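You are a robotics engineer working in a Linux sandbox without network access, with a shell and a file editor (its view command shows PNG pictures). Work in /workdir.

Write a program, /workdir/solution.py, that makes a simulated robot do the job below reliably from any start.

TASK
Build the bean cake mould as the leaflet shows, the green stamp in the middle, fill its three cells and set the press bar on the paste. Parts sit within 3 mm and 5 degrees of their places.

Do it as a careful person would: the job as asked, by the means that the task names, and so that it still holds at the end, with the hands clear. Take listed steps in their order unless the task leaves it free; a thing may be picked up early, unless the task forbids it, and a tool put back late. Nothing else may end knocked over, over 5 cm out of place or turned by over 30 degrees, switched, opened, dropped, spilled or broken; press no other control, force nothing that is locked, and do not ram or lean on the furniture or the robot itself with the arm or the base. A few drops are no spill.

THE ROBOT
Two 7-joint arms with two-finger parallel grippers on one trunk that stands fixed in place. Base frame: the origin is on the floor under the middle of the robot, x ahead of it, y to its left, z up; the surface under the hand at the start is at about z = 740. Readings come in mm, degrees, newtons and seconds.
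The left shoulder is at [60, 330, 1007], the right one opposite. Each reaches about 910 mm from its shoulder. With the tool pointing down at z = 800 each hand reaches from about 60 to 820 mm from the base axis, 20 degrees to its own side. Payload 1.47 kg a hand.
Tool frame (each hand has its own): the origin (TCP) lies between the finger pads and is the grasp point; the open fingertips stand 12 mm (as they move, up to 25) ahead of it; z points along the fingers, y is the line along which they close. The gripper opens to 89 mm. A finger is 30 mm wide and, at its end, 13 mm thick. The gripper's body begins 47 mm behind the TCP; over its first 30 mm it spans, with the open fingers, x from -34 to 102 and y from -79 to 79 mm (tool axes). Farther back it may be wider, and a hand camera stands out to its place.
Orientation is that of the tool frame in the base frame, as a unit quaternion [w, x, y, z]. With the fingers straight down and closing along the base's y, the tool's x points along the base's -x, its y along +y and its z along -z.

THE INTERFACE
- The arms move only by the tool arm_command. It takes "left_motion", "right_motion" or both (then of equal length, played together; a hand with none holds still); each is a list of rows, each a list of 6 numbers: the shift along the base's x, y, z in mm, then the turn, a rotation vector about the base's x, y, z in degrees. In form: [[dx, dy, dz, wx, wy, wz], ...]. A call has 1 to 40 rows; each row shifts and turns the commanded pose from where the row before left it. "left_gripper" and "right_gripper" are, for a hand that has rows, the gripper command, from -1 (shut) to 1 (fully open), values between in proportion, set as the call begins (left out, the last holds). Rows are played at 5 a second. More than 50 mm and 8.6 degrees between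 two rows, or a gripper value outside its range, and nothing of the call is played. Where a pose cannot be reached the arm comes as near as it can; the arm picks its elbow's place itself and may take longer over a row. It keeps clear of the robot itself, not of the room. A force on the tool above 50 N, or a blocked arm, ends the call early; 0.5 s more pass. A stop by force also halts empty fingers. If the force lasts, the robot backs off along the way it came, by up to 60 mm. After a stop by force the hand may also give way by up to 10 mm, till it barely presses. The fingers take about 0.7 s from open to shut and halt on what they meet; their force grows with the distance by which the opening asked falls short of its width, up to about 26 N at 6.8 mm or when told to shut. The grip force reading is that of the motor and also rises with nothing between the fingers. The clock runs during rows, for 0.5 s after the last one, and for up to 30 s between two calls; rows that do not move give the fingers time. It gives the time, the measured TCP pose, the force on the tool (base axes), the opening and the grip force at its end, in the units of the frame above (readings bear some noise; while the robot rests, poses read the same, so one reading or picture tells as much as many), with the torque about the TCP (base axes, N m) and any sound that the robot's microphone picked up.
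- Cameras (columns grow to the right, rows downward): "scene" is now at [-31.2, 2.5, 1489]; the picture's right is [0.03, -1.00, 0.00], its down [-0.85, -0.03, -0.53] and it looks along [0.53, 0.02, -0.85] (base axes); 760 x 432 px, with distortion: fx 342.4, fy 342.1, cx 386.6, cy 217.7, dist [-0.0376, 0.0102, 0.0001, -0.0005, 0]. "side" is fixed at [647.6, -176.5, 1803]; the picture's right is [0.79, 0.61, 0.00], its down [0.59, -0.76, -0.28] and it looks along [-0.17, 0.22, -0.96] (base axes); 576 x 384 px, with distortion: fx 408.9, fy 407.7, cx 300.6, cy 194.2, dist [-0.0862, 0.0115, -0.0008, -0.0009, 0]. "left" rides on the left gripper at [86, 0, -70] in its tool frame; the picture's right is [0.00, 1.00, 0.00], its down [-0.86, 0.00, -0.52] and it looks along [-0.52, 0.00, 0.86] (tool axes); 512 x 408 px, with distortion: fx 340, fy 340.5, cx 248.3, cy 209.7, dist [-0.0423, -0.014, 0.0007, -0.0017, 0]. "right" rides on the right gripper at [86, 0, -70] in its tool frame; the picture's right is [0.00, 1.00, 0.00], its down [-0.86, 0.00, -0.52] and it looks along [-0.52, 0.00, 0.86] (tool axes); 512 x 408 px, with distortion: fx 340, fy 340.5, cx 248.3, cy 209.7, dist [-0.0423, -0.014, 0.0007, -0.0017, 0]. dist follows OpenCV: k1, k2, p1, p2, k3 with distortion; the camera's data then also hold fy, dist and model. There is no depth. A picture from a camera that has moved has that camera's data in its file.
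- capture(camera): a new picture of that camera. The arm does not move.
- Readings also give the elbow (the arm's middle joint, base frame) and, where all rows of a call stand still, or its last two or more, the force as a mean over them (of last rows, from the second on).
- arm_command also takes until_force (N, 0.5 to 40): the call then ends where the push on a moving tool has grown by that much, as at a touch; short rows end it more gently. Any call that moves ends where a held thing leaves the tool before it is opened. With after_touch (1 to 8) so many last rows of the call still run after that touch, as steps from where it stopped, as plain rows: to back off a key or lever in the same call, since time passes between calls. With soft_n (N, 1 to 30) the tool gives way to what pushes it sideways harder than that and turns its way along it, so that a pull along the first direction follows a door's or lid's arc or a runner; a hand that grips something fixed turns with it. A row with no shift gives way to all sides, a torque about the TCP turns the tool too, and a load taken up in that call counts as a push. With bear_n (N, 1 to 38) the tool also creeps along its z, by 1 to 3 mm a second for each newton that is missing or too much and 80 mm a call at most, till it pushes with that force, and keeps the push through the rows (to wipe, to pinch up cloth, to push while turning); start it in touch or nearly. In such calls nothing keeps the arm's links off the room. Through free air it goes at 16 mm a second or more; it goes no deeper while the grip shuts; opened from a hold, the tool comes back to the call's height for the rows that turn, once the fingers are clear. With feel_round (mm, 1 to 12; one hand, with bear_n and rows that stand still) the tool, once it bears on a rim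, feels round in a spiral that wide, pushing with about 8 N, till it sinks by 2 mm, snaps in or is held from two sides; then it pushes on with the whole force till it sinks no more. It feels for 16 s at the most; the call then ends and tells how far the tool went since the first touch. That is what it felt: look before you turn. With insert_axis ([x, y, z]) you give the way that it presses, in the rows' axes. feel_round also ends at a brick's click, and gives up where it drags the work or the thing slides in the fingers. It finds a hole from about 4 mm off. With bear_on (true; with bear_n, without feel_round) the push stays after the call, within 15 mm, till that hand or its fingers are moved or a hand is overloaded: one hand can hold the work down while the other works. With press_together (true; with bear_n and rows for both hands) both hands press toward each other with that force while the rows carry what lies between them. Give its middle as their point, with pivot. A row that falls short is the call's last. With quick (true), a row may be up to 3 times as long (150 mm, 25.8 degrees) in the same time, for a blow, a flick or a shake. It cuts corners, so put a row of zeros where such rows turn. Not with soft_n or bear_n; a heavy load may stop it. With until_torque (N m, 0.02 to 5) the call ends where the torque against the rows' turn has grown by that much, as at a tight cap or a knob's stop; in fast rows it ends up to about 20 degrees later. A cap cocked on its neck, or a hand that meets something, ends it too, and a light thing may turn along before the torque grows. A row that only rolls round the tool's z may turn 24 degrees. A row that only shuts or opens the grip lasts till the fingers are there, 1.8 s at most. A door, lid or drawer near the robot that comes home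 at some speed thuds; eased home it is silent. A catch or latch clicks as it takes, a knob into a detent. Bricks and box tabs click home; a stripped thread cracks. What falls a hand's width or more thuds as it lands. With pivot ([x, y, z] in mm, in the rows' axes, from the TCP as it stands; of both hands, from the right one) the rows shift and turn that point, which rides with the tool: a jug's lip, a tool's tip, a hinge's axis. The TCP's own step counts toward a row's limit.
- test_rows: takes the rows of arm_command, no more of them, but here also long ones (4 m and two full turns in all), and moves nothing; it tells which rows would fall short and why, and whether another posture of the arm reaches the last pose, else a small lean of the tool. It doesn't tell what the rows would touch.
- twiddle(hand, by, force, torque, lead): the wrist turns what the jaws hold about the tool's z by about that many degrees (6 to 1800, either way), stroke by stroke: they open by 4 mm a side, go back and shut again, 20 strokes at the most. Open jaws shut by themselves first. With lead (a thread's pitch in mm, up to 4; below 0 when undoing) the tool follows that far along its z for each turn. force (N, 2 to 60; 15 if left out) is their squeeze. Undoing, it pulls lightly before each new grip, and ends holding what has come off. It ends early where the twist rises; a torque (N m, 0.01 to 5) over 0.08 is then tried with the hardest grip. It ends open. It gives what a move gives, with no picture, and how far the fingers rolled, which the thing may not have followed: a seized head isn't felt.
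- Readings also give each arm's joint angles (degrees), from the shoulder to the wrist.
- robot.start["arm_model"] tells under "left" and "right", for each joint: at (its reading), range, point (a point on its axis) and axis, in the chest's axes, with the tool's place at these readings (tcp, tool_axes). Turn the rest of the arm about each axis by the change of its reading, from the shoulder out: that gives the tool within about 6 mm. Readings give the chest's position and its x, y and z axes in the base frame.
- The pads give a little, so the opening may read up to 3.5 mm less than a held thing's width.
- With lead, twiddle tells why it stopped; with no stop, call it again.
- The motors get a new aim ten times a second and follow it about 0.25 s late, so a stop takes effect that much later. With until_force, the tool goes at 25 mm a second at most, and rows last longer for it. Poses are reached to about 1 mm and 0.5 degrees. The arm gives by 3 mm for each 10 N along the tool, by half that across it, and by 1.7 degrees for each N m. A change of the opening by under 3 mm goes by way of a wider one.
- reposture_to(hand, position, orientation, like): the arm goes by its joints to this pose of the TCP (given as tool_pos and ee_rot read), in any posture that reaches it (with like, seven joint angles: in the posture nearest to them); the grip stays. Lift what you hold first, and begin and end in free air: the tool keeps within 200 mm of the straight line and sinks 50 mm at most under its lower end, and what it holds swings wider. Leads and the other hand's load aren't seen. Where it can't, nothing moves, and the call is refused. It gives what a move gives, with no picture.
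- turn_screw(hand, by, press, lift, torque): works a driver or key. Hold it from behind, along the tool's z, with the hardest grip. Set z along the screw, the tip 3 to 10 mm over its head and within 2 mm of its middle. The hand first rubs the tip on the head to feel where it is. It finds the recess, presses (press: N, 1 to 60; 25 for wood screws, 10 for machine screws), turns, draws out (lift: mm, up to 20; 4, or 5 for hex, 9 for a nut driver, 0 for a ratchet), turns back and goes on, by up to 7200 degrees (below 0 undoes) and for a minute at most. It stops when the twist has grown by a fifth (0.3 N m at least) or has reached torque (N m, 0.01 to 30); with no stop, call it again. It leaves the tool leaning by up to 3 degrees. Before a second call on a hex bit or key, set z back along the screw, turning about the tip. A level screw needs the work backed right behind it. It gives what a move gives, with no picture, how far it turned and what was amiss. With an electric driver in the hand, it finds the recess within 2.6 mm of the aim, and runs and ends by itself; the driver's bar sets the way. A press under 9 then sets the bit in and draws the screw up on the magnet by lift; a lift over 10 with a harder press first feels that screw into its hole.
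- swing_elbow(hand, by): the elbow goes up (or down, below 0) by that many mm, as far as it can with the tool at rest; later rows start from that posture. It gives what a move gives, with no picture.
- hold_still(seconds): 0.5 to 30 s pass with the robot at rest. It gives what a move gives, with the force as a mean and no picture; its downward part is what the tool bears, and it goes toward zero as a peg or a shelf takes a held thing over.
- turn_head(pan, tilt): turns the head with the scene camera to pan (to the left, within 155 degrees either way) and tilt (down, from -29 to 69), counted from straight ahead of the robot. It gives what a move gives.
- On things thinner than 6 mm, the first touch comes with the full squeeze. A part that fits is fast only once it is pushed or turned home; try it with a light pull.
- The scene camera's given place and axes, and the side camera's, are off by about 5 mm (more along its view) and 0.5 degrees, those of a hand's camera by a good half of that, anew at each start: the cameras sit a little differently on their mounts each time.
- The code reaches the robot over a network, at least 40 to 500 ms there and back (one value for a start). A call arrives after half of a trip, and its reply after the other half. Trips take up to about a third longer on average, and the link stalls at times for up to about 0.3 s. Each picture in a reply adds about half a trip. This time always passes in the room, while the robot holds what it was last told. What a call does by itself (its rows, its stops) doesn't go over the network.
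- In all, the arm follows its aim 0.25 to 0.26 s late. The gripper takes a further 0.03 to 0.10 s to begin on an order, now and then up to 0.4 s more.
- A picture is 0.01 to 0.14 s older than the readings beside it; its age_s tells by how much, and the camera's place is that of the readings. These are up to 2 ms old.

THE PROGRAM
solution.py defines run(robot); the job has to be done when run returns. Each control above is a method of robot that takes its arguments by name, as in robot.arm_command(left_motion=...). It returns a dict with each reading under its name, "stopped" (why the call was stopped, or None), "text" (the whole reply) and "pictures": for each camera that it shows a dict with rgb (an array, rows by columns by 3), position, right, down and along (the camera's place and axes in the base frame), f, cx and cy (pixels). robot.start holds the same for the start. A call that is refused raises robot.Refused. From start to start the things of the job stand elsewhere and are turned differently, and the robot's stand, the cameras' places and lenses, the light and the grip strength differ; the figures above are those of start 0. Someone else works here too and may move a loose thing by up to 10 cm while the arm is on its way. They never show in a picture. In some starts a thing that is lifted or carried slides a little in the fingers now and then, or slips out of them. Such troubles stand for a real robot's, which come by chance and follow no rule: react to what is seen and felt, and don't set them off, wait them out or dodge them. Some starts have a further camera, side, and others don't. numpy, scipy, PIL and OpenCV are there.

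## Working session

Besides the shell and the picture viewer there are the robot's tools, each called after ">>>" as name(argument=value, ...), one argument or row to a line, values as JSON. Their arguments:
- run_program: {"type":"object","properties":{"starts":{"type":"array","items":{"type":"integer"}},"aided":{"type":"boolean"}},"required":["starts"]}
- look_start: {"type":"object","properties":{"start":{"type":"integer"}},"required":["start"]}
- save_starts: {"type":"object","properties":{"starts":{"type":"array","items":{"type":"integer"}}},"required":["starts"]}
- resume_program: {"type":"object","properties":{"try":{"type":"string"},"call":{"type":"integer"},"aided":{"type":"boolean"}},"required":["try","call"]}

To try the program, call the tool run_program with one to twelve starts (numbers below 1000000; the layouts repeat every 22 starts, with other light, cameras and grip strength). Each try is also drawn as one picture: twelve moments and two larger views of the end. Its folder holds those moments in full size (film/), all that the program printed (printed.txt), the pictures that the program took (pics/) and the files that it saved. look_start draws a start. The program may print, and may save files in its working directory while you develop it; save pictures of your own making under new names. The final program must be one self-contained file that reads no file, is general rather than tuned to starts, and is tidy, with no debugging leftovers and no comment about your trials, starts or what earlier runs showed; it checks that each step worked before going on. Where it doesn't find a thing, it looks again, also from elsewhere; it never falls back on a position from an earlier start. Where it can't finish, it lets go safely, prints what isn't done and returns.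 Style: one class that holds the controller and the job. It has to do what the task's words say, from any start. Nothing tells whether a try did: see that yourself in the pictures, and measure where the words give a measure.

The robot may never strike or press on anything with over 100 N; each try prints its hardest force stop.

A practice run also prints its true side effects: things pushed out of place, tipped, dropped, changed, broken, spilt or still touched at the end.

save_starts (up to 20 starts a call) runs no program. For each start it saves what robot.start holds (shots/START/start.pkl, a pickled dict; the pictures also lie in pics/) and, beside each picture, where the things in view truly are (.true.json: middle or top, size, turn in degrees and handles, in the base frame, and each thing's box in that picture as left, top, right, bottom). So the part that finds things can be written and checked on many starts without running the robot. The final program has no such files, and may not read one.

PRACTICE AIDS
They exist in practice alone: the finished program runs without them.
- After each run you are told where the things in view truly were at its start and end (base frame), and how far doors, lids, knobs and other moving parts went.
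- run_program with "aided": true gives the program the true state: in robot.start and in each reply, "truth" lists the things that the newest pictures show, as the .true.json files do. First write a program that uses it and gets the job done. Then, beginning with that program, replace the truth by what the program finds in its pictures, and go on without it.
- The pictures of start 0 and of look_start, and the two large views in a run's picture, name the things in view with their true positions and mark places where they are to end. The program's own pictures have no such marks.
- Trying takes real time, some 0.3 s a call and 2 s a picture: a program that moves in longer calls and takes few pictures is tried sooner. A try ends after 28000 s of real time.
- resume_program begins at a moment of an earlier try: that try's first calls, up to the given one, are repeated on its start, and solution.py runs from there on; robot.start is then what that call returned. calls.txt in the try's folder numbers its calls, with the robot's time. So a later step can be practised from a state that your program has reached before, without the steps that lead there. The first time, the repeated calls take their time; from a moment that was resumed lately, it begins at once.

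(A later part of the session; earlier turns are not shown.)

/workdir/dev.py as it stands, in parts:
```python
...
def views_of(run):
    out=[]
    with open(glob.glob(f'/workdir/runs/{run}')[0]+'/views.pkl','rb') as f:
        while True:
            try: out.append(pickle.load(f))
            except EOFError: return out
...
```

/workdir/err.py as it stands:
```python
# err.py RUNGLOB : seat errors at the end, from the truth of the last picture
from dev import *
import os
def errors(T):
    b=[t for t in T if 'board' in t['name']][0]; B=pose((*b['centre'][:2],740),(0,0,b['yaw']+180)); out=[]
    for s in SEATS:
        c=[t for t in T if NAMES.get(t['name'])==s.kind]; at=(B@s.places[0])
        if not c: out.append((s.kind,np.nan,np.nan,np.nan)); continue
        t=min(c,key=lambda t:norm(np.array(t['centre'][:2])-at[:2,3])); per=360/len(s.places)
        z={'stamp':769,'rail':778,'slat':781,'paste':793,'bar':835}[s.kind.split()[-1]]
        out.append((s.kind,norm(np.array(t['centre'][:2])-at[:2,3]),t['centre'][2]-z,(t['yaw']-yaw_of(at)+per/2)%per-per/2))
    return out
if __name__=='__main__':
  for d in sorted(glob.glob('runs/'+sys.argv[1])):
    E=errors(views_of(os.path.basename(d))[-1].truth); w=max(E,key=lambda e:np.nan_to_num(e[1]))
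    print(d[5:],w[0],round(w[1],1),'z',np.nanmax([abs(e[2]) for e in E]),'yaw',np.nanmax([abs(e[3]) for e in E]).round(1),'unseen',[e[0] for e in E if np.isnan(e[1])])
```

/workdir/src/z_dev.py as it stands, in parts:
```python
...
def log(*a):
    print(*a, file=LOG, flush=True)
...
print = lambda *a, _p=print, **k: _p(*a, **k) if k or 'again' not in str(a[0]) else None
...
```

>>> run_program(
  starts=[69,70,71,72,73,74,75,76,77,78,79,80],
  aided=true,
)

```text
start 69: the program ran to its end; ended at 808 s after 473 calls; force stops 0; side effects: none; picture: runs/027_start69/film.png
truly, at the start (base frame, mm): mould board middle [523.0, -70.0, 796.0], turned -90.0 degrees; mould rail middle [447.0, 271.0, 757.0], turned -91.0 degrees; mould rail middle [513.0, 246.0, 757.0], turned -83.0 degrees; cross slat middle [666.0, 262.0, 755.0], turned -66.0 degrees; cross slat middle [870.0, 235.0, 755.0], turned 107.0 degrees; cross slat middle [594.0, 188.0, 755.0], turned -65.0 degrees; cross slat middle [716.0, 147.0, 755.0], turned 1.0 degrees; flower stamp middle [466.0, -385.0, 748.0], turned 38.0 degrees; ring stamp middle [521.0, -265.0, 748.0], turned -75.0 degrees; lattice stamp middle [724.0, -244.0, 748.0], turned -99.0 degrees; bean paste block middle [625.0, -394.0, 761.0], turned -12.0 degrees; bean paste block middle [615.0, -465.0, 761.0], turned -6.0 degrees; bean paste block middle [833.0, -346.0, 757.0], turned 39.0 degrees; press bar middle [733.0, -39.0, 765.0], turned -80.0 degrees; bean dumpling pack middle [504.0, 705.0, 749.0], turned -86.0 degrees; shrimp dumpling pack middle [604.0, 705.0, 749.0], turned -93.0 degrees
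truly, at the end (base frame, mm): mould board middle [522.0, -70.0, 796.0], turned -90.0 degrees; mould rail middle [491.0, -69.0, 778.0], turned -90.0 degrees; mould rail middle [553.0, -70.0, 778.0], turned -90.0 degrees; cross slat middle [522.0, -40.0, 781.0], turned 180.0 degrees; cross slat middle [521.0, -100.0, 781.0], turned 0.0 degrees; cross slat middle [523.0, 20.0, 781.0], turned 180.0 degrees; cross slat middle [521.0, -160.0, 781.0], turned 0.0 degrees; flower stamp middle [522.0, -10.0, 769.0], turned 90.0 degrees; ring stamp middle [522.0, -70.0, 769.0], turned 0.0 degrees; lattice stamp middle [521.0, -129.0, 769.0], turned -90.0 degrees; bean paste block middle [521.0, -70.0, 793.0], turned -1.0 degrees; bean paste block middle [522.0, -10.0, 793.0], turned -1.0 degrees; bean paste block middle [520.0, -129.0, 793.0], turned 90.0 degrees; press bar middle [521.0, -70.0, 835.0], turned -90.0 degrees; bean dumpling pack middle [504.0, 705.0, 749.0], turned -86.0 degrees; ribbed tin middle [524.0, -730.0, 759.0], turned -90.0 degrees

start 70: the program ran to its end; ended at 726 s after 430 calls; force stops 0; side effects: none; picture: runs/027_start70/film.png
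truly, at the start (base frame, mm): mould board middle [552.0, 32.0, 796.0], turned -96.0 degrees; mould rail middle [494.0, 360.0, 757.0], turned -95.0 degrees; mould rail middle [533.0, 332.0, 757.0], turned -90.0 degrees; cross slat middle [854.0, 301.0, 755.0], turned 121.0 degrees; cross slat middle [438.0, 303.0, 755.0], turned -76.0 degrees; cross slat middle [611.0, 298.0, 755.0], turned -23.0 degrees; cross slat middle [745.0, 364.0, 755.0], turned -42.0 degrees; flower stamp middle [468.0, -389.0, 748.0], turned -176.0 degrees; ring stamp middle [734.0, -249.0, 748.0], turned -100.0 degrees; lattice stamp middle [497.0, -242.0, 748.0], turned 65.0 degrees; bean paste block middle [609.0, -314.0, 761.0], turned -172.0 degrees; bean paste block middle [486.0, -317.0, 757.0], turned -24.0 degrees; bean paste block middle [743.0, -364.0, 757.0], turned 151.0 degrees; press bar middle [714.0, 114.0, 765.0], turned -99.0 degrees; paste tray middle [609.0, -270.0, 744.0], turned -90.0 degrees
truly, at the end (base frame, mm): mould board middle [551.0, 32.0, 796.0], turned -96.0 degrees; mould rail middle [583.0, 29.0, 778.0], turned -96.0 degrees; mould rail middle [521.0, 35.0, 778.0], turned -96.0 degrees; cross slat middle [549.0, 2.0, 781.0], turned -6.0 degrees; cross slat middle [561.0, 121.0, 781.0], turned 174.0 degrees; cross slat middle [543.0, -58.0, 781.0], turned 174.0 degrees; cross slat middle [555.0, 62.0, 781.0], turned -6.0 degrees; flower stamp middle [557.0, 91.0, 769.0], turned -96.0 degrees; ring stamp middle [551.0, 32.0, 769.0], turned -96.0 degrees; lattice stamp middle [546.0, -28.0, 769.0], turned 84.0 degrees; bean paste block middle [546.0, -28.0, 793.0], turned 175.0 degrees; bean paste block middle [558.0, 92.0, 793.0], turned -6.0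 degrees; bean paste block middle [550.0, 31.0, 793.0], turned 175.0 degrees; press bar middle [552.0, 31.0, 835.0], turned -96.0 degrees; ribbed tin middle [524.0, -630.0, 759.0], turned -90.0 degrees

start 71: the program ran to its end; ended at 889 s after 418 calls; force stops 0; side effects: none; picture: runs/027_start71/film.png
truly, at the start (base frame, mm): mould board middle [466.0, -20.0, 796.0], turned -93.0 degrees; mould rail middle [416.0, 340.0, 757.0], turned -79.0 degrees; mould rail middle [493.0, 256.0, 757.0], turned -92.0 degrees; cross slat middle [705.0, 288.0, 755.0], turned -25.0 degrees; cross slat middle [566.0, 313.0, 755.0], turned -78.0 degrees; cross slat middle [655.0, 393.0, 755.0], turned 152.0 degrees; cross slat middle [662.0, 146.0, 755.0], turned -110.0 degrees; flower stamp middle [402.0, -390.0, 748.0], turned 179.0 degrees; ring stamp middle [439.0, -248.0, 748.0], turned 87.0 degrees; lattice stamp middle [657.0, -284.0, 748.0], turned 120.0 degrees; bean paste block middle [752.0, -412.0, 757.0], turned 77.0 degrees; bean paste block middle [472.0, -381.0, 757.0], turned 176.0 degrees; bean paste block middle [673.0, -411.0, 757.0], turned -43.0 degrees; press bar middle [669.0, -72.0, 765.0], turned -84.0 degrees; paste tray middle [559.0, -320.0, 744.0], turned -90.0 degrees
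truly, at the end (base frame, mm): mould board middle [464.0, -20.0, 796.0], turned -92.0 degrees; mould rail middle [494.0, -21.0, 778.0], turned -92.0 degrees; mould rail middle [432.0, -18.0, 778.0], turned -92.0 degrees; cross slat middle [464.0, 11.0, 781.0], turned -3.0 degrees; cross slat middle [467.0, 70.0, 781.0], turned 178.0 degrees; cross slat middle [462.0, -50.0, 781.0], turned 177.0 degrees; cross slat middle [460.0, -110.0, 781.0], turned 178.0 degrees; flower stamp middle [467.0, 41.0, 769.0], turned 178.0 degrees; ring stamp middle [464.0, -19.0, 769.0], turned 88.0 degrees; lattice stamp middle [461.0, -80.0, 769.0], turned 178.0 degrees; bean paste block middle [465.0, 41.0, 793.0], turned 88.0 degrees; bean paste block middle [461.0, -80.0, 793.0], turned 177.0 degrees; bean paste block middle [463.0, -20.0, 793.0], turned -2.0 degrees; press bar middle [463.0, -20.0, 835.0], turned -92.0 degrees; ribbed tin middle [474.0, -680.0, 759.0], turned -90.0 degrees; bean dumpling pack middle [454.0, 755.0, 749.0], turned -86.0 degrees

start 72: the program ran to its end; ended at 871 s after 431 calls; force stops 0; side effects: none; picture: runs/027_start72/film.png
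truly, at the start (base frame, mm): mould board middle [590.0, 95.0, 796.0], turned -79.0 degrees; mould rail middle [514.0, 408.0, 757.0], turned -101.0 degrees; mould rail middle [599.0, 477.0, 757.0], turned 94.0 degrees; cross slat middle [749.0, 324.0, 755.0], turned -7.0 degrees; cross slat middle [615.0, 290.0, 755.0], turned 19.0 degrees; cross slat middle [851.0, 469.0, 755.0], turned -57.0 degrees; cross slat middle [767.0, 257.0, 755.0], turned 167.0 degrees; flower stamp middle [779.0, -245.0, 748.0], turned 39.0 degrees; ring stamp middle [533.0, -113.0, 748.0], turned -121.0 degrees; lattice stamp middle [514.0, -208.0, 748.0], turned 74.0 degrees; bean paste block middle [654.0, -237.0, 761.0], turned -132.0 degrees; bean paste block middle [863.0, -281.0, 757.0], turned 118.0 degrees; bean paste block middle [537.0, -329.0, 757.0], turned 150.0 degrees; press bar middle [755.0, -8.0, 765.0], turned -92.0 degrees; paste tray middle [644.0, -234.0, 744.0], turned -89.0 degrees
truly, at the end (base frame, mm): mould board middle [583.0, 91.0, 796.0], turned -79.0 degrees; mould rail middle [552.0, 84.0, 778.0], turned -79.0 degrees; mould rail middle [613.0, 96.0, 778.0], turned 101.0 degrees; cross slat middle [599.0, 2.0, 781.0], turned 10.0 degrees; cross slat middle [566.0, 179.0, 781.0], turned 11.0 degrees; cross slat middle [588.0, 60.0, 781.0], turned 11.0 degrees; cross slat middle [578.0, 119.0, 781.0], turned -169.0 degrees; flower stamp middle [571.0, 150.0, 769.0], turned 101.0 degrees; ring stamp middle [583.0, 91.0, 769.0], turned -79.0 degrees; lattice stamp middle [594.0, 32.0, 769.0], turned 101.0 degrees; bean paste block middle [571.0, 150.0, 793.0], turned -80.0 degrees; bean paste block middle [593.0, 32.0, 793.0], turned -169.0 degrees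; bean paste block middle [584.0, 92.0, 793.0], turned -169.0 degrees; press bar middle [582.0, 91.0, 835.0], turned -79.0 degrees; ribbed tin middle [574.0, -580.0, 759.0], turned -90.0 degrees

start 73: the program ran to its end; ended at 777 s after 468 calls; force stops 0; side effects: none; picture: runs/027_start73/film.png
truly, at the start (base frame, mm): mould board middle [520.0, -47.0, 796.0], turned -94.0 degrees; mould rail middle [434.0, 230.0, 757.0], turned -90.0 degrees; mould rail middle [505.0, 404.0, 757.0], turned -92.0 degrees; cross slat middle [673.0, 152.0, 755.0], turned 177.0 degrees; cross slat middle [392.0, 113.0, 755.0], turned -83.0 degrees; cross slat middle [612.0, 227.0, 755.0], turned 23.0 degrees; cross slat middle [747.0, 240.0, 755.0], turned -9.0 degrees; flower stamp middle [415.0, -489.0, 748.0], turned 60.0 degrees; ring stamp middle [658.0, -300.0, 748.0], turned 129.0 degrees; lattice stamp middle [397.0, -250.0, 748.0], turned -59.0 degrees; bean paste block middle [408.0, -340.0, 757.0], turned -14.0 degrees; bean paste block middle [526.0, -405.0, 761.0], turned -8.0 degrees; bean paste block middle [629.0, -401.0, 757.0], turned 45.0 degrees; press bar middle [645.0, -28.0, 765.0], turned -90.0 degrees; paste tray middle [512.0, -347.0, 744.0], turned -91.0 degrees
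truly, at the end (base frame, mm): mould board middle [516.0, -49.0, 796.0], turned -93.0 degrees; mould rail middle [547.0, -51.0, 778.0], turned -93.0 degrees; mould rail middle [485.0, -47.0, 778.0], turned -93.0 degrees; cross slat middle [512.0, -139.0, 781.0], turned 177.0 degrees; cross slat middle [514.0, -79.0, 781.0], turned 177.0 degrees; cross slat middle [521.0, 41.0, 781.0], turned -3.0 degrees; cross slat middle [518.0, -19.0, 781.0], turned -3.0 degrees; flower stamp middle [520.0, 11.0, 769.0], turned -3.0 degrees; ring stamp middle [517.0, -49.0, 769.0], turned 177.0 degrees; lattice stamp middle [513.0, -109.0, 769.0], turned -3.0 degrees; bean paste block middle [519.0, 10.0, 793.0], turned -3.0 degrees; bean paste block middle [513.0, -109.0, 793.0], turned -3.0 degrees; bean paste block middle [516.0, -49.0, 793.0], turned 87.0 degrees; press bar middle [516.0, -49.0, 835.0], turned -93.0 degrees; bean dumpling pack middle [454.0, 705.0, 749.0], turned -86.0 degrees; ribbed tin middle [474.0, -730.0, 759.0], turned -90.0 degrees

start 74: the program ran to its end; ended at 732 s after 438 calls; force stops 0; side effects: none; picture: runs/027_start74/film.png
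truly, at the start (base frame, mm): mould board middle [521.0, 24.0, 796.0], turned -92.0 degrees; mould rail middle [468.0, 313.0, 757.0], turned -103.0 degrees; mould rail middle [529.0, 378.0, 757.0], turned -94.0 degrees; cross slat middle [829.0, 399.0, 755.0], turned 171.0 degrees; cross slat middle [650.0, 383.0, 755.0], turned -104.0 degrees; cross slat middle [691.0, 174.0, 755.0], turned 172.0 degrees; cross slat middle [712.0, 246.0, 755.0], turned 179.0 degrees; flower stamp middle [483.0, -296.0, 748.0], turned -175.0 degrees; ring stamp middle [489.0, -192.0, 748.0], turned -14.0 degrees; lattice stamp middle [491.0, -376.0, 748.0], turned 176.0 degrees; bean paste block middle [705.0, -386.0, 757.0], turned 40.0 degrees; bean paste block middle [827.0, -259.0, 757.0], turned 25.0 degrees; bean paste block middle [742.0, -237.0, 757.0], turned -167.0 degrees; press bar middle [702.0, -1.0, 765.0], turned -95.0 degrees; paste tray middle [609.0, -270.0, 744.0], turned -90.0 degrees
truly, at the end (base frame, mm): mould board middle [521.0, 22.0, 796.0], turned -92.0 degrees; mould rail middle [490.0, 24.0, 778.0], turned -92.0 degrees; mould rail middle [552.0, 21.0, 778.0], turned -92.0 degrees; cross slat middle [519.0, -7.0, 781.0], turned 178.0 degrees; cross slat middle [525.0, 112.0, 781.0], turned 178.0 degrees; cross slat middle [522.0, 52.0, 781.0], turned 178.0 degrees; cross slat middle [518.0, -68.0, 781.0], turned 178.0 degrees; flower stamp middle [524.0, 82.0, 769.0], turned 178.0 degrees; ring stamp middle [522.0, 22.0, 769.0], turned -2.0 degrees; lattice stamp middle [519.0, -38.0, 769.0], turned 179.0 degrees; bean paste block middle [522.0, 23.0, 793.0], turned 88.0 degrees; bean paste block middle [519.0, -38.0, 793.0], turned 88.0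 degrees; bean paste block middle [524.0, 83.0, 793.0], turned -92.0 degrees; press bar middle [521.0, 22.0, 835.0], turned -92.0 degrees; ribbed tin middle [524.0, -630.0, 759.0], turned -90.0 degrees

start 75: the program ran to its end; ended at 724 s after 439 calls; force stops 0; side effects: none; picture: runs/027_start75/film.png
truly, at the start (base frame, mm): mould board middle [578.0, -67.0, 796.0], turned -95.0 degrees; mould rail middle [477.0, 263.0, 757.0], turned -73.0 degrees; mould rail middle [544.0, 230.0, 757.0], turned -90.0 degrees; cross slat middle [664.0, 346.0, 755.0], turned 110.0 degrees; cross slat middle [803.0, 216.0, 755.0], turned -15.0 degrees; cross slat middle [642.0, 242.0, 755.0], turned 5.0 degrees; cross slat middle [787.0, 321.0, 755.0], turned 105.0 degrees; flower stamp middle [504.0, -506.0, 748.0], turned -159.0 degrees; ring stamp middle [507.0, -295.0, 748.0], turned -75.0 degrees; lattice stamp middle [490.0, -429.0, 748.0], turned 119.0 degrees; bean paste block middle [728.0, -269.0, 757.0], turned 142.0 degrees; bean paste block middle [766.0, -425.0, 757.0], turned 125.0 degrees; bean paste block middle [600.0, -386.0, 761.0], turned 117.0 degrees; press bar middle [714.0, -26.0, 765.0], turned 90.0 degrees
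truly, at the end (base frame, mm): mould board middle [572.0, -70.0, 796.0], turned -95.0 degrees; mould rail middle [603.0, -73.0, 778.0], turned -95.0 degrees; mould rail middle [541.0, -68.0, 778.0], turned -95.0 degrees; cross slat middle [564.0, -160.0, 781.0], turned -5.0 degrees; cross slat middle [575.0, -40.0, 781.0], turned -5.0 degrees; cross slat middle [580.0, 19.0, 781.0], turned -5.0 degrees; cross slat middle [570.0, -100.0, 781.0], turned 175.0 degrees; flower stamp middle [577.0, -10.0, 769.0], turned -95.0 degrees; ring stamp middle [572.0, -70.0, 769.0], turned -95.0 degrees; lattice stamp middle [567.0, -129.0, 769.0], turned 175.0 degrees; bean paste block middle [572.0, -71.0, 793.0], turned 175.0 degrees; bean paste block middle [566.0, -129.0, 793.0], turned 175.0 degrees; bean paste block middle [577.0, -10.0, 793.0], turned 175.0 degrees; press bar middle [572.0, -71.0, 835.0], turned 85.0 degrees; bean dumpling pack middle [504.0, 705.0, 749.0], turned -86.0 degrees; ribbed tin middle [524.0, -730.0, 759.0], turned -90.0 degrees

start 76: the program ran to its end; ended at 892 s after 456 calls; force stops 0; side effects: none; picture: runs/027_start76/film.png
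truly, at the start (base frame, mm): mould board middle [623.0, -23.0, 796.0], turned -95.0 degrees; mould rail middle [508.0, 57.0, 757.0], turned -90.0 degrees; mould rail middle [570.0, 283.0, 757.0], turned -104.0 degrees; cross slat middle [659.0, 348.0, 755.0], turned 115.0 degrees; cross slat middle [832.0, 298.0, 755.0], turned 54.0 degrees; cross slat middle [497.0, 373.0, 755.0], turned 96.0 degrees; cross slat middle [760.0, 472.0, 755.0], turned 111.0 degrees; flower stamp middle [513.0, -411.0, 748.0], turned 2.0 degrees; ring stamp middle [532.0, -237.0, 748.0], turned 164.0 degrees; lattice stamp middle [529.0, -325.0, 748.0], turned -110.0 degrees; bean paste block middle [840.0, -312.0, 757.0], turned -110.0 degrees; bean paste block middle [512.0, -484.0, 757.0], turned 131.0 degrees; bean paste block middle [647.0, -257.0, 761.0], turned 165.0 degrees; press bar middle [765.0, -100.0, 765.0], turned -95.0 degrees; paste tray middle [638.0, -318.0, 744.0], turned -88.0 degrees
truly, at the end (base frame, mm): mould board middle [615.0, -24.0, 796.0], turned -98.0 degrees; mould rail middle [645.0, -28.0, 778.0], turned -98.0 degrees; mould rail middle [584.0, -20.0, 778.0], turned -98.0 degrees; cross slat middle [602.0, -113.0, 781.0], turned -8.0 degrees; cross slat middle [610.0, -53.0, 781.0], turned -8.0 degrees; cross slat middle [626.0, 65.0, 781.0], turned -8.0 degrees; cross slat middle [618.0, 6.0, 781.0], turned -8.0 degrees; flower stamp middle [623.0, 35.0, 769.0], turned -8.0 degrees; ring stamp middle [615.0, -24.0, 769.0], turned 172.0 degrees; lattice stamp middle [607.0, -84.0, 769.0], turned -98.0 degrees; bean paste block middle [607.0, -83.0, 793.0], turned 172.0 degrees; bean paste block middle [615.0, -23.0, 793.0], turned 173.0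 degrees; bean paste block middle [623.0, 37.0, 793.0], turned 172.0 degrees; press bar middle [615.0, -24.0, 835.0], turned -98.0 degrees; ribbed tin middle [574.0, -680.0, 759.0], turned -90.0 degrees

start 77: the program ran to its end; ended at 786 s after 432 calls; force stops 0; side effects: none; picture: runs/027_start77/film.png
truly, at the start (base frame, mm): mould board middle [479.0, 1.0, 796.0], turned -98.0 degrees; mould rail middle [400.0, 322.0, 757.0], turned -85.0 degrees; mould rail middle [465.0, 402.0, 757.0], turned 89.0 degrees; cross slat middle [689.0, 311.0, 755.0], turned -87.0 degrees; cross slat middle [519.0, 290.0, 755.0], turned 92.0 degrees; cross slat middle [634.0, 431.0, 755.0], turned -35.0 degrees; cross slat middle [684.0, 180.0, 755.0], turned 12.0 degrees; flower stamp middle [463.0, -444.0, 748.0], turned 143.0 degrees; ring stamp middle [461.0, -228.0, 748.0], turned -78.0 degrees; lattice stamp middle [430.0, -351.0, 748.0], turned 38.0 degrees; bean paste block middle [696.0, -264.0, 757.0], turned 129.0 degrees; bean paste block middle [572.0, -396.0, 761.0], turned -175.0 degrees; bean paste block middle [651.0, -347.0, 757.0], turned 52.0 degrees; press bar middle [699.0, -64.0, 765.0], turned -90.0 degrees; paste tray middle [559.0, -320.0, 744.0], turned -90.0 degrees
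truly, at the end (base frame, mm): mould board middle [478.0, 2.0, 796.0], turned -98.0 degrees; mould rail middle [509.0, -3.0, 778.0], turned -98.0 degrees; mould rail middle [448.0, 6.0, 778.0], turned 82.0 degrees; cross slat middle [482.0, 31.0, 781.0], turned 172.0 degrees; cross slat middle [466.0, -88.0, 781.0], turned -8.0 degrees; cross slat middle [474.0, -28.0, 781.0], turned -8.0 degrees; cross slat middle [492.0, 91.0, 781.0], turned -8.0 degrees; flower stamp middle [487.0, 61.0, 769.0], turned 172.0 degrees; ring stamp middle [478.0, 2.0, 769.0], turned -98.0 degrees; lattice stamp middle [470.0, -57.0, 769.0], turned 82.0 degrees; bean paste block middle [470.0, -60.0, 793.0], turned 172.0 degrees; bean paste block middle [487.0, 60.0, 793.0], turned -99.0 degrees; bean paste block middle [478.0, 1.0, 793.0], turned 82.0 degrees; press bar middle [479.0, 2.0, 835.0], turned -98.0 degrees; ribbed tin middle [474.0, -680.0, 759.0], turned -90.0 degrees; bean dumpling pack middle [454.0, 755.0, 749.0], turned -86.0 degrees

start 78: the program ran to its end; ended at 688 s after 432 calls; force stops 0; side effects: none; picture: runs/027_start78/film.png
truly, at the start (base frame, mm): mould board middle [567.0, -65.0, 796.0], turned -90.0 degrees; mould rail middle [426.0, 241.0, 757.0], turned -91.0 degrees; mould rail middle [585.0, 212.0, 757.0], turned -91.0 degrees; cross slat middle [739.0, 132.0, 755.0], turned 178.0 degrees; cross slat middle [677.0, 209.0, 755.0], turned 162.0 degrees; cross slat middle [542.0, 391.0, 755.0], turned -48.0 degrees; cross slat middle [516.0, 169.0, 755.0], turned 107.0 degrees; flower stamp middle [441.0, -476.0, 748.0], turned -164.0 degrees; ring stamp middle [504.0, -269.0, 748.0], turned 23.0 degrees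; lattice stamp middle [473.0, -406.0, 748.0], turned -91.0 degrees; bean paste block middle [616.0, -340.0, 761.0], turned -69.0 degrees; bean paste block middle [707.0, -262.0, 757.0], turned 97.0 degrees; bean paste block middle [814.0, -411.0, 757.0], turned -26.0 degrees; press bar middle [721.0, -31.0, 765.0], turned -87.0 degrees; paste tray middle [603.0, -395.0, 744.0], turned -93.0 degrees
truly, at the end (base frame, mm): mould board middle [566.0, -65.0, 796.0], turned -90.0 degrees; mould rail middle [597.0, -64.0, 778.0], turned -90.0 degrees; mould rail middle [535.0, -65.0, 778.0], turned -90.0 degrees; cross slat middle [565.0, -95.0, 781.0], turned -180.0 degrees; cross slat middle [565.0, -35.0, 781.0], turned -180.0 degrees; cross slat middle [565.0, 26.0, 781.0], turned -179.0 degrees; cross slat middle [566.0, -155.0, 781.0], turned 1.0 degrees; flower stamp middle [566.0, -4.0, 769.0], turned -90.0 degrees; ring stamp middle [566.0, -64.0, 769.0], turned 0.0 degrees; lattice stamp middle [566.0, -124.0, 769.0], turned -90.0 degrees; bean paste block middle [564.0, -5.0, 793.0], turned 0.0 degrees; bean paste block middle [565.0, -65.0, 793.0], turned 90.0 degrees; bean paste block middle [565.0, -126.0, 793.0], turned 2.0 degrees; press bar middle [566.0, -64.0, 835.0], turned -90.0 degrees; bean dumpling pack middle [504.0, 705.0, 749.0], turned -86.0 degrees; ribbed tin middle [524.0, -730.0, 759.0], turned -90.0 degrees

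start 79: the program ran to its end; ended at 946 s after 429 calls; force stops 0; side effects: none; picture: runs/027_start79/film.png
truly, at the start (base frame, mm): mould board middle [621.0, 86.0, 796.0], turned -98.0 degrees; mould rail middle [528.0, 425.0, 757.0], turned -84.0 degrees; mould rail middle [580.0, 393.0, 757.0], turned -95.0 degrees; cross slat middle [814.0, 491.0, 755.0], turned 118.0 degrees; cross slat middle [654.0, 502.0, 755.0], turned -85.0 degrees; cross slat middle [714.0, 372.0, 755.0], turned 11.0 degrees; cross slat middle [736.0, 320.0, 755.0], turned 5.0 degrees; flower stamp middle [540.0, -307.0, 748.0], turned -123.0 degrees; ring stamp middle [507.0, -204.0, 748.0], turned -6.0 degrees; lattice stamp middle [561.0, -115.0, 748.0], turned -26.0 degrees; bean paste block middle [771.0, -269.0, 757.0], turned 152.0 degrees; bean paste block middle [650.0, -302.0, 761.0], turned 42.0 degrees; bean paste block middle [749.0, -121.0, 757.0], turned -80.0 degrees; press bar middle [772.0, 64.0, 765.0], turned -91.0 degrees; paste tray middle [659.0, -220.0, 744.0], turned -90.0 degrees
truly, at the end (base frame, mm): mould board middle [617.0, 84.0, 796.0], turned -97.0 degrees; mould rail middle [648.0, 81.0, 778.0], turned -97.0 degrees; mould rail middle [586.0, 89.0, 778.0], turned -97.0 degrees; cross slat middle [613.0, 55.0, 781.0], turned -7.0 degrees; cross slat middle [620.0, 115.0, 781.0], turned 173.0 degrees; cross slat middle [606.0, -4.0, 781.0], turned -7.0 degrees; cross slat middle [628.0, 174.0, 781.0], turned -7.0 degrees; flower stamp middle [625.0, 144.0, 769.0], turned -97.0 degrees; ring stamp middle [618.0, 84.0, 769.0], turned -7.0 degrees; lattice stamp middle [610.0, 25.0, 769.0], turned -7.0 degrees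; bean paste block middle [626.0, 145.0, 793.0], turned 173.0 degrees; bean paste block middle [618.0, 84.0, 793.0], turned 83.0 degrees; bean paste block middle [610.0, 25.0, 793.0], turned -7.0 degrees; press bar middle [618.0, 85.0, 835.0], turned -97.0 degrees; ribbed tin middle [574.0, -580.0, 759.0], turned -90.0 degrees

start 80: the program ran to its end; ended at 723 s after 423 calls; force stops 0; side effects: none; picture: runs/027_start80/film.png
truly, at the start (base frame, mm): mould board middle [489.0, -70.0, 796.0], turned -90.0 degrees; mould rail middle [456.0, 319.0, 757.0], turned 64.0 degrees; mould rail middle [542.0, 376.0, 757.0], turned -88.0 degrees; cross slat middle [643.0, 256.0, 755.0], turned -26.0 degrees; cross slat middle [601.0, 140.0, 755.0], turned -42.0 degrees; cross slat middle [435.0, 124.0, 755.0], turned -155.0 degrees; cross slat middle [674.0, 344.0, 755.0], turned 169.0 degrees; flower stamp middle [433.0, -437.0, 748.0], turned 142.0 degrees; ring stamp middle [646.0, -261.0, 748.0], turned -11.0 degrees; lattice stamp middle [768.0, -369.0, 748.0], turned 175.0 degrees; bean paste block middle [625.0, -327.0, 757.0], turned 174.0 degrees; bean paste block middle [432.0, -276.0, 757.0], turned 13.0 degrees; bean paste block middle [526.0, -419.0, 761.0], turned 140.0 degrees; press bar middle [647.0, -72.0, 765.0], turned 104.0 degrees; paste tray middle [534.0, -360.0, 744.0], turned -89.0 degrees; leaflet middle [820.0, -80.0, 873.0], turned -91.0 degrees
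truly, at the end (base frame, mm): mould board middle [489.0, -70.0, 796.0], turned -90.0 degrees; mould rail middle [458.0, -70.0, 778.0], turned 90.0 degrees; mould rail middle [520.0, -70.0, 778.0], turned -90.0 degrees; cross slat middle [490.0, -100.0, 781.0], turned 0.0 degrees; cross slat middle [489.0, -160.0, 781.0], turned 180.0 degrees; cross slat middle [490.0, 20.0, 781.0], turned 180.0 degrees; cross slat middle [490.0, -40.0, 781.0], turned -180.0 degrees; flower stamp middle [489.0, -10.0, 769.0], turned 180.0 degrees; ring stamp middle [489.0, -70.0, 769.0], turned 0.0 degrees; lattice stamp middle [489.0, -130.0, 769.0], turned 180.0 degrees; bean paste block middle [489.0, -10.0, 793.0], turned 180.0 degrees; bean paste block middle [489.0, -129.0, 793.0], turned 0.0 degrees; bean paste block middle [489.0, -69.0, 793.0], turned 180.0 degrees; press bar middle [488.0, -70.0, 835.0], turned 90.0 degrees; bean dumpling pack middle [454.0, 705.0, 749.0], turned -86.0 degrees; ribbed tin middle [474.0, -730.0, 759.0], turned -90.0 degrees
```

```bash
cd /workdir && python3 sm.py '027*' && python3 err.py '027*' && cat > tilt.py <<'E'
from dev import *
import os
for d in sorted(glob.glob('runs/'+sys.argv[1])):
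    T=views_of(os.path.basename(d))[-1].truth
    print(d[5:],[(t['name'].split()[-1],t['tilt']) for t in T if t.get('tilt')], 'feels', open(d+'/log.txt').read().count('first touch'))
E
python3 tilt.py '027*'
```

```text
027_start69 g redRv23: <no longer there v24 last 465 -384 -0 board -315 54> [v27 498 -309 8 t0] r b r railLv54: SLIDE(v58 -0,4,-0) ok; s s s s p p pasteRv120/l23: <not carried over v124 last 673 -234 59 board -163 -154> [v127 727 -274 17 t0] p p 

027_start70 greenRv14: SLIDE(v19 -0,3,1) ok; r b r r s slatLv70/l30: SLIDE(v74 1,3,-2) ok; s s p p p p 

027_start71 g r b r r s s s s p p p p 

027_start72 g redRv22/l6: SLIDE(v30 6,-0,-8) ok; b r r s s s s p p p p 

027_start73 g redRv22: <no longer there v23 last 416 -488 -0 board -448 73> [v26 422 -459 8 t0] redRv26: <not lifted v29 last 422 -458 61 board -417 69> [v32 422 -477 8 t0] redRv32: SLIDE(v37 0,2,1) ok; b r r s s s s p p p p 

027_start74 g r b r r slatLv62/l24: SLIDE(v67 -1,2,2) ok; s s s p p p p 

027_start75 g redRv22: SLIDE(v26 -1,2,0) ok; b r r s s s slatLv88/l18: SLIDE(v92 -2,3,1) ok; pasteRv100: SLIDE(v104 0,2,-0) ok; p p pressRv129/l10: SLIDE(v133 -1,4,1) bsup0.52@v133 bsup0.54@v136 ok; 

027_start76 g r blackRv33/l6: <not seen in its seat v42 last 614 -83 19 board -60 0> [v45 614 -84 29 t0] ok; r r s s s slatLv95/l10/c12: bsup0.33@v104 ok; p p p p 

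027_start77 g r b r r s s s s p p p p 

027_start78 g r b r r s s s s p p pasteRv116/l8/c-8: SLIDE(v125 1,0,-3) ok6; p 

027_start79 g r b r r s s s s p p p p 

027_start80 greenRv14: SLIDE(v18 -1,4,-0) ok; r b r r s s s s p p p p 

027_start69 paste 2.2 z 0.0 yaw 1.0 unseen []
027_start70 slat 1.5 z 0.0 yaw 1.0 unseen []
027_start71 paste 1.5 z 0.0 yaw 1.0 unseen []
027_start72 slat 1.7 z 0.0 yaw 1.0 unseen []
027_start73 green stamp 1.0 z 0.0 yaw 0.0 unseen []
027_start74 paste 1.4 z 0.0 yaw 1.0 unseen []
027_start75 paste 1.1 z 0.0 yaw 0.0 unseen []
027_start76 paste 1.6 z 0.0 yaw 1.0 unseen []
027_start77 paste 2.6 z 0.0 yaw 1.0 unseen []
027_start78 paste 2.0 z 0.0 yaw 2.0 unseen []
027_start79 paste 2.2 z 0.0 yaw 0.0 unseen []
027_start80 slat 1.0 z 0.0 yaw 0.0 unseen []
027_start69 [] feels 1
027_start70 [] feels 2
027_start71 [] feels 0
027_start72 [] feels 2
027_start73 [] feels 0
027_start74 [] feels 3
027_start75 [] feels 2
027_start76 [] feels 3
027_start77 [] feels 4
027_start78 [] feels 2
027_start79 [] feels 1
027_start80 [] feels 0
```

```bash
cd /workdir && grep -n -A14 "TAKE paste" runs/027_start77/log.txt | cut -c1-230 | head -70; tail -22 runs/027_start77/log.txt | cut -c1-230
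```

```text
109:TAKE paste right #305 v99 t=546 at 652 -348 740 52 cost 6.0 tilt 0 cant 0 cam 52 tool tilt 0
110-  refind True 0.2 1.1 -0.1 -0.1 sup 1.00
111-  refind True 0.1 0.1 -0.3 -0.1 sup 1.00
112-  refind True -0.1 0.0 -0.2 0.0 sup 0.98
113-  took True #315 v102 open 42.0 held -0.3 0.0 0.6 0.0 0.0 0.0
114-  meas #319 v103 off 0.2 -1.3 41.1 -0.0 0.1 0.1 | held 0.2 -0.1 0.4 0.0 0.1 -0.0 sup 0.98x2 | board 0.8 1.0 0.1 -0.2 0.90 | land 0.8 0.5 -0.8 0.2 F 0 -0 -1
115-  meas #321 v104 off -0.2 -0.1 35.6 -0.0 -0.0 0.1 | held -0.1 -0.1 0.7 0.0 0.2 -0.1 sup 0.97x2 | board -0.0 0.1 0.0 -0.0 0.91 | land 1.1 0.6 -0.9 -0.0 F -0 -1 -0
116-  meas #323 v105 off -0.1 -0.1 24.5 -0.0 0.2 0.1 | held 0.2 -0.1 0.3 0.1 0.0 -0.1 sup 0.98x2 | board -0.2 -0.2 -0.1 0.0 0.91 | land 0.6 1.1 -1.1 -0.1 F 0 -0 -1
117-  meas #326 v106 off -0.5 -1.0 0.8 -0.2 0.1 0.1 | held 0.2 -0.1 0.3 0.1 -0.1 -0.1 sup 0.97x2 | board 0.2 0.2 -0.0 0.0 0.94 | land 0.9 1.9 -3.8 -0.0 F -1 -0 4
118-  centred 3 -0.2 -0.3 0.7 0.1 0.0 0.1
119-  SEATED #332 v107 -0.9 -0.1 sup 0.30
120:TAKE paste right #332 v107 t=601 at 572 -397 744 6 cost 6.8 tilt 0 cant 0 cam 6 tool tilt 0
121-  refind True -0.3 1.2 -0.2 -0.7 sup 0.98
122-  refind True 0.4 -0.1 -0.4 -0.1 sup 1.00
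123-  refind True -0.7 0.2 -0.1 0.2 sup 0.92
124-  took True #341 v110 open 42.1 held -0.6 0.0 0.6 0.0 0.0 0.0
125-  meas #345 v111 off 1.4 1.2 54.7 0.0 0.4 -0.2 | held 0.2 -0.2 -0.1 -0.0 -0.2 0.0 sup 0.98x2 | board -0.0 -0.0 0.4 0.0 0.91 | land 1.1 -0.8 -0.2 0.1 F -0 -0 -1
126-  meas #347 v112 off -0.9 0.5 35.7 0.0 -0.2 -0.2 | held -0.5 -0.2 0.5 -0.0 0.4 0.0 sup 0.98x2 | board 0.4 0.1 -0.4 -0.0 0.91 | land 1.1 -1.0 -0.9 0.2 F -1 0 0
127-  meas #349 v113 off -0.1 0.7 23.5 0.0 0.5 -0.2 | held -0.1 -0.2 0.1 -0.0 0.3 0.0 sup 0.97x2 | board -0.3 -0.2 0.2 -0.0 0.89 | land 0.9 -1.4 -0.2 0.2 F 0 0 -1
128-  meas #352 v114 off -0.6 -1.4 0.7 -0.1 0.6 -0.2 | held 0.1 -0.2 -0.1 -0.0 -0.1 0.0 sup 0.97x2 | board 0.2 0.1 0.0 0.0 0.92 | land 1.5 0.3 -0.1 0.2 F -0 -1 -0
129-  centred 3 -0.6 -0.7 0.3 0.1 -0.0 -0.2
130-  SEATED #358 v115 -1.1 -0.3 sup 0.23
131:TAKE paste right #358 v115 t=640 at 697 -265 740 39 cost 25.2 tilt 23 cant 0 cam 39 tool tilt 23
132-  refind True -0.7 1.2 -0.9 0.6 sup 0.86
133-  refind True 0.4 0.3 0.2 -0.3 sup 0.91
134-  refind True -0.0 -0.3 0.4 -0.1 sup 1.00
135-  took True #367 v118 open 42.0 held -0.4 -0.0 -0.5 0.0 -0.0 -0.0
136-  meas #371 v119 off 1.1 0.1 54.4 -0.0 -0.0 -0.1 | held 0.4 -0.1 -0.6 0.0 0.1 -0.1 sup 0.97x2 | board -0.8 -0.1 -0.3 -0.0 0.85 | land -0.3 0.3 0.2 0.2 F 0 -1 0
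137-  meas #373 v120 off -1.4 0.7 35.0 -0.0 0.0 -0.1 | held 0.4 -0.1 -0.6 -0.0 0.0 -0.1 sup 0.97x2 | board 0.2 -0.3 -0.0 0.0 0.91 | land -0.6 0.2 -0.2 0.1 F 0 0 -0
138-  meas #375 v121 off -0.2 0.6 24.0 -0.0 -0.2 -0.2 | held 0.5 -0.1 -0.7 0.0 0.2 -0.1 sup 0.95x2 | board -0.0 0.0 -0.2 0.0 0.88 | land -0.0 -0.2 -0.8 0.1 F 0 0 -1
139-  meas #378 v122 off -1.1 -0.7 0.9 -0.1 0.5 -0.1 | held 0.6 -0.1 -0.6 0.0 -0.0 -0.1 sup 0.96x2 | board 0.2 0.1 -0.1 0.0 0.91 | land 0.0 0.3 -0.3 0.1 F 0 0 0
140-  centred 0 -0.7 -0.6 0.5 0.0 0.2 -0.1
141-  SEATED #381 v123 -1.0 -0.9 sup 0.05
142-  inspect #393 v126 9 3 sup 0.99 -0.7 -0.1 0.3 0.0 -0.0 0.0
143-  inspect #393 v126 10 3 sup 0.99 -0.9 -0.4 0.2 0.0 -0.0 -0.0
144-  inspect #393 v126 11 3 sup 0.97 -1.4 -0.9 0.4 0.0 -0.0 0.3
145-TAKE press bar right #393 v126 t=696 at 699 -64 740 90 cost 16.2 tilt 0 cant 6 cam 90 tool tilt 6
  refind True -0.0 -0.3 0.4 -0.1 sup 1.00
  took True #367 v118 open 42.0 held -0.4 -0.0 -0.5 0.0 -0.0 -0.0
  meas #371 v119 off 1.1 0.1 54.4 -0.0 -0.0 -0.1 | held 0.4 -0.1 -0.6 0.0 0.1 -0.1 sup 0.97x2 | board -0.8 -0.1 -0.3 -0.0 0.85 | land -0.3 0.3 0.2 0.2 F 0 -1 0
  meas #373 v120 off -1.4 0.7 35.0 -0.0 0.0 -0.1 | held 0.4 -0.1 -0.6 -0.0 0.0 -0.1 sup 0.97x2 | board 0.2 -0.3 -0.0 0.0 0.91 | land -0.6 0.2 -0.2 0.1 F 0 0 -0
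  meas #375 v121 off -0.2 0.6 24.0 -0.0 -0.2 -0.2 | held 0.5 -0.1 -0.7 0.0 0.2 -0.1 sup 0.95x2 | board -0.0 0.0 -0.2 0.0 0.88 | land -0.0 -0.2 -0.8 0.1 F 0 0 -1
  meas #378 v122 off -1.1 -0.7 0.9 -0.1 0.5 -0.1 | held 0.6 -0.1 -0.6 0.0 -0.0 -0.1 sup 0.96x2 | board 0.2 0.1 -0.1 0.0 0.91 | land 0.0 0.3 -0.3 0.1 F 0 0 0
  centred 0 -0.7 -0.6 0.5 0.0 0.2 -0.1
  SEATED #381 v123 -1.0 -0.9 sup 0.05
  inspect #393 v126 9 3 sup 0.99 -0.7 -0.1 0.3 0.0 -0.0 0.0
  inspect #393 v126 10 3 sup 0.99 -0.9 -0.4 0.2 0.0 -0.0 -0.0
  inspect #393 v126 11 3 sup 0.97 -1.4 -0.9 0.4 0.0 -0.0 0.3
TAKE press bar right #393 v126 t=696 at 699 -64 740 90 cost 16.2 tilt 0 cant 6 cam 90 tool tilt 6
  refind True 0.5 0.6 -0.1 -0.1 sup 0.78
  refind True 0.1 -0.1 -0.1 0.0 sup 0.80
  refind True 0.5 0.2 -0.1 0.0 sup 0.89
  took True #403 v129 open 22.1 held 0.0 0.0 0.0 0.0 0.0 0.0
  meas #407 v130 off -0.7 -1.4 49.0 0.1 -0.2 0.4 | held 0.1 0.1 1.9 0.1 0.3 -0.2 sup 0.93x2 | board 0.2 1.2 0.4 -0.1 0.88 | land -0.5 0.5 -1.1 -0.0 F -1 1 -2
  meas #409 v131 off 0.0 0.4 58.1 -0.0 0.3 -0.1 | held 0.2 0.1 1.9 0.1 0.2 -0.2 sup 0.94x2 | board -0.2 -0.1 0.1 -0.0 0.92 | land -0.2 0.3 -1.3 0.1 F 0 -0 -3
  meas #411 v132 off -0.5 -0.3 46.4 0.1 0.0 -0.2 | held 0.2 0.1 1.7 0.2 0.4 -0.2 sup 0.91x2 | board 0.3 0.1 -0.1 0.0 0.94 | land -0.4 0.5 -1.1 0.1 F -0 -0 -2
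  meas #414 v133 off 0.4 -0.3 -0.9 -0.0 -0.2 0.2 | held 0.1 0.1 2.2 0.2 0.5 -0.3 sup 0.89x2 | board 0.4 0.0 0.2 -0.1 0.93 | land 0.2 1.1 -2.8 -0.0 F -3 -2 4
  SEATED #417 v134 0.4 0.0 sup 0.85
  inspect #429 v137 12 3 sup 0.86 0.5 -0.0 0.0 -0.0 0.0 0.0
```

```bash
cd /workdir && grep -n -B12 -A12 "SETBACK" runs/027_start76/log.txt | cut -c1-230; grep -n "SEATS\|def make_seat\|play" src/a_geom.py src/b_vision.py src/path.py | head -20
```

```text
25-  meas #106 v32 off 0.0 -0.5 0.5 1.0 -0.6 0.0 | held 0.4 0.2 0.3 -0.1 -0.1 0.3 sup 0.99x2 | board -0.3 0.3 -0.0 0.2 0.99 | land -0.6 -0.1 -0.3 -0.0 F 0 -0 0
26-  SEATED #109 v33 -0.5 0.3 sup 0.99
27-TAKE black stamp right #109 v33 t=203 at 530 -325 740 70 cost 4.1 tilt 6 cant 0 cam -110 tool tilt 6
28-  refind True -0.6 0.8 -0.0 -0.3 sup 1.00
29-  refind True -0.2 -0.0 -0.1 0.0 sup 1.00
30-  refind True 0.2 -0.1 -0.1 0.0 sup 1.00
31-  took True #118 v36 open 47.0 held -0.7 0.0 0.5 0.0 -0.0 0.0
32-  meas #122 v37 off 1.0 0.6 78.8 -0.0 -0.0 -0.1 | held -0.8 0.2 1.5 -0.0 -0.1 0.1 sup 0.99x2 | board 0.0 -0.4 0.5 -0.0 0.99 | land -0.7 0.1 -2.5 0.1 F -0 1 0
33-  meas #124 v38 off 0.1 1.5 21.6 0.0 0.1 -0.1 | held -0.6 0.2 1.3 -0.0 -0.0 0.1 sup 0.92x2 | board -0.5 0.3 -0.1 0.0 0.82 | land 0.1 1.9 -1.1 0.1 F -0 0 1
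34-  meas #126 v39 off 1.4 1.0 9.1 0.1 -0.2 -0.1 | held -0.5 0.2 1.3 -0.0 -0.4 0.0 sup 0.96x2 | board 0.2 -0.2 0.3 0.0 0.99 | land -1.2 1.8 -1.5 0.1 F -0 0 -0
35-  meas #129 v40 off 1.2 -0.4 2.4 0.1 -0.2 -0.1 | held -0.8 0.2 1.5 -0.0 -0.4 0.1 sup 0.97x47 | board 0.2 0.2 -0.1 -0.0 0.98 | land -1.4 1.3 -0.6 0.1 F -1 0 0
36-  meas #132 v41 off 1.2 -0.1 -1.6 0.1 -0.7 0.9 | held -1.3 0.3 2.1 -0.0 -0.7 0.0 sup 0.85x47 | board -2.0 1.5 -0.1 -0.8 0.96 | land -0.4 -0.2 -0.2 0.0 F -1 6 1
37:  SETBACK it is not seen in its seat #135 v42 last 614 -83 19 board -60 0
38-  recheck False -0.0 0.0 -0.0 0.0 sup 0.57
39-  FOUND #147 v45 614 -84 31 yaw 85 tilt 1 true 614 -84 29 yaw -95 tilt 0
40-  SEATED #147 v45 -0.1 0.4 sup 0.82
41-  inspect #156 v48 0 3 sup 0.92 0.0 0.4 -0.0 -0.0 -0.0 -0.4
42-  inspect #156 v48 1 3 sup 0.79 -0.1 -0.3 0.0 0.0 -0.0 0.5
43-  inspect #156 v48 2 3 sup 0.77 -0.2 0.3 0.0 0.0 -0.0 1.0
44-TAKE rail left #156 v48 t=309 at 510 57 740 90 cost 0.7 tilt 0 cant 0 cam -90 tool tilt 0
45-  refind True -0.6 1.1 -0.1 0.2 sup 0.97
46-  refind True 0.1 0.1 -0.1 -0.0 sup 0.98
47-  refind True -0.1 -0.0 -0.0 0.0 sup 0.96
48-  took True #166 v51 open 12.1 held 0.8 0.0 0.3 0.0 0.0 0.0
49-  meas #170 v52 off 1.8 0.7 97.7 -0.1 -0.3 0.1 | held 0.3 -0.2 0.8 -0.0 -0.1 -0.3 sup 0.96x2 | board -1.0 -0.6 -0.4 0.4 1.00 | land -0.3 0.2 -0.7 -0.2 F -0 -0 -1
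src/path.py:98:def make_seat(kind, x, y, z, sink, turns, yaw=0.0, play=1.9):
src/path.py:99:    """A place on the board: how far the part sinks into it, the turns under which it fits alike, its play there."""
src/path.py:101:    return SimpleNamespace(kind=kind, places=places, sink=sink, play=play)
src/path.py:112:SEATS = ([make_seat(kind, x, 0, 21, 5, QUARTERS) for kind, x in STAMP_PLACES.items()]
src/path.py:116:         + [make_seat("press bar", 0, 0, 70, 42, HALVES, play=2.9)])
```

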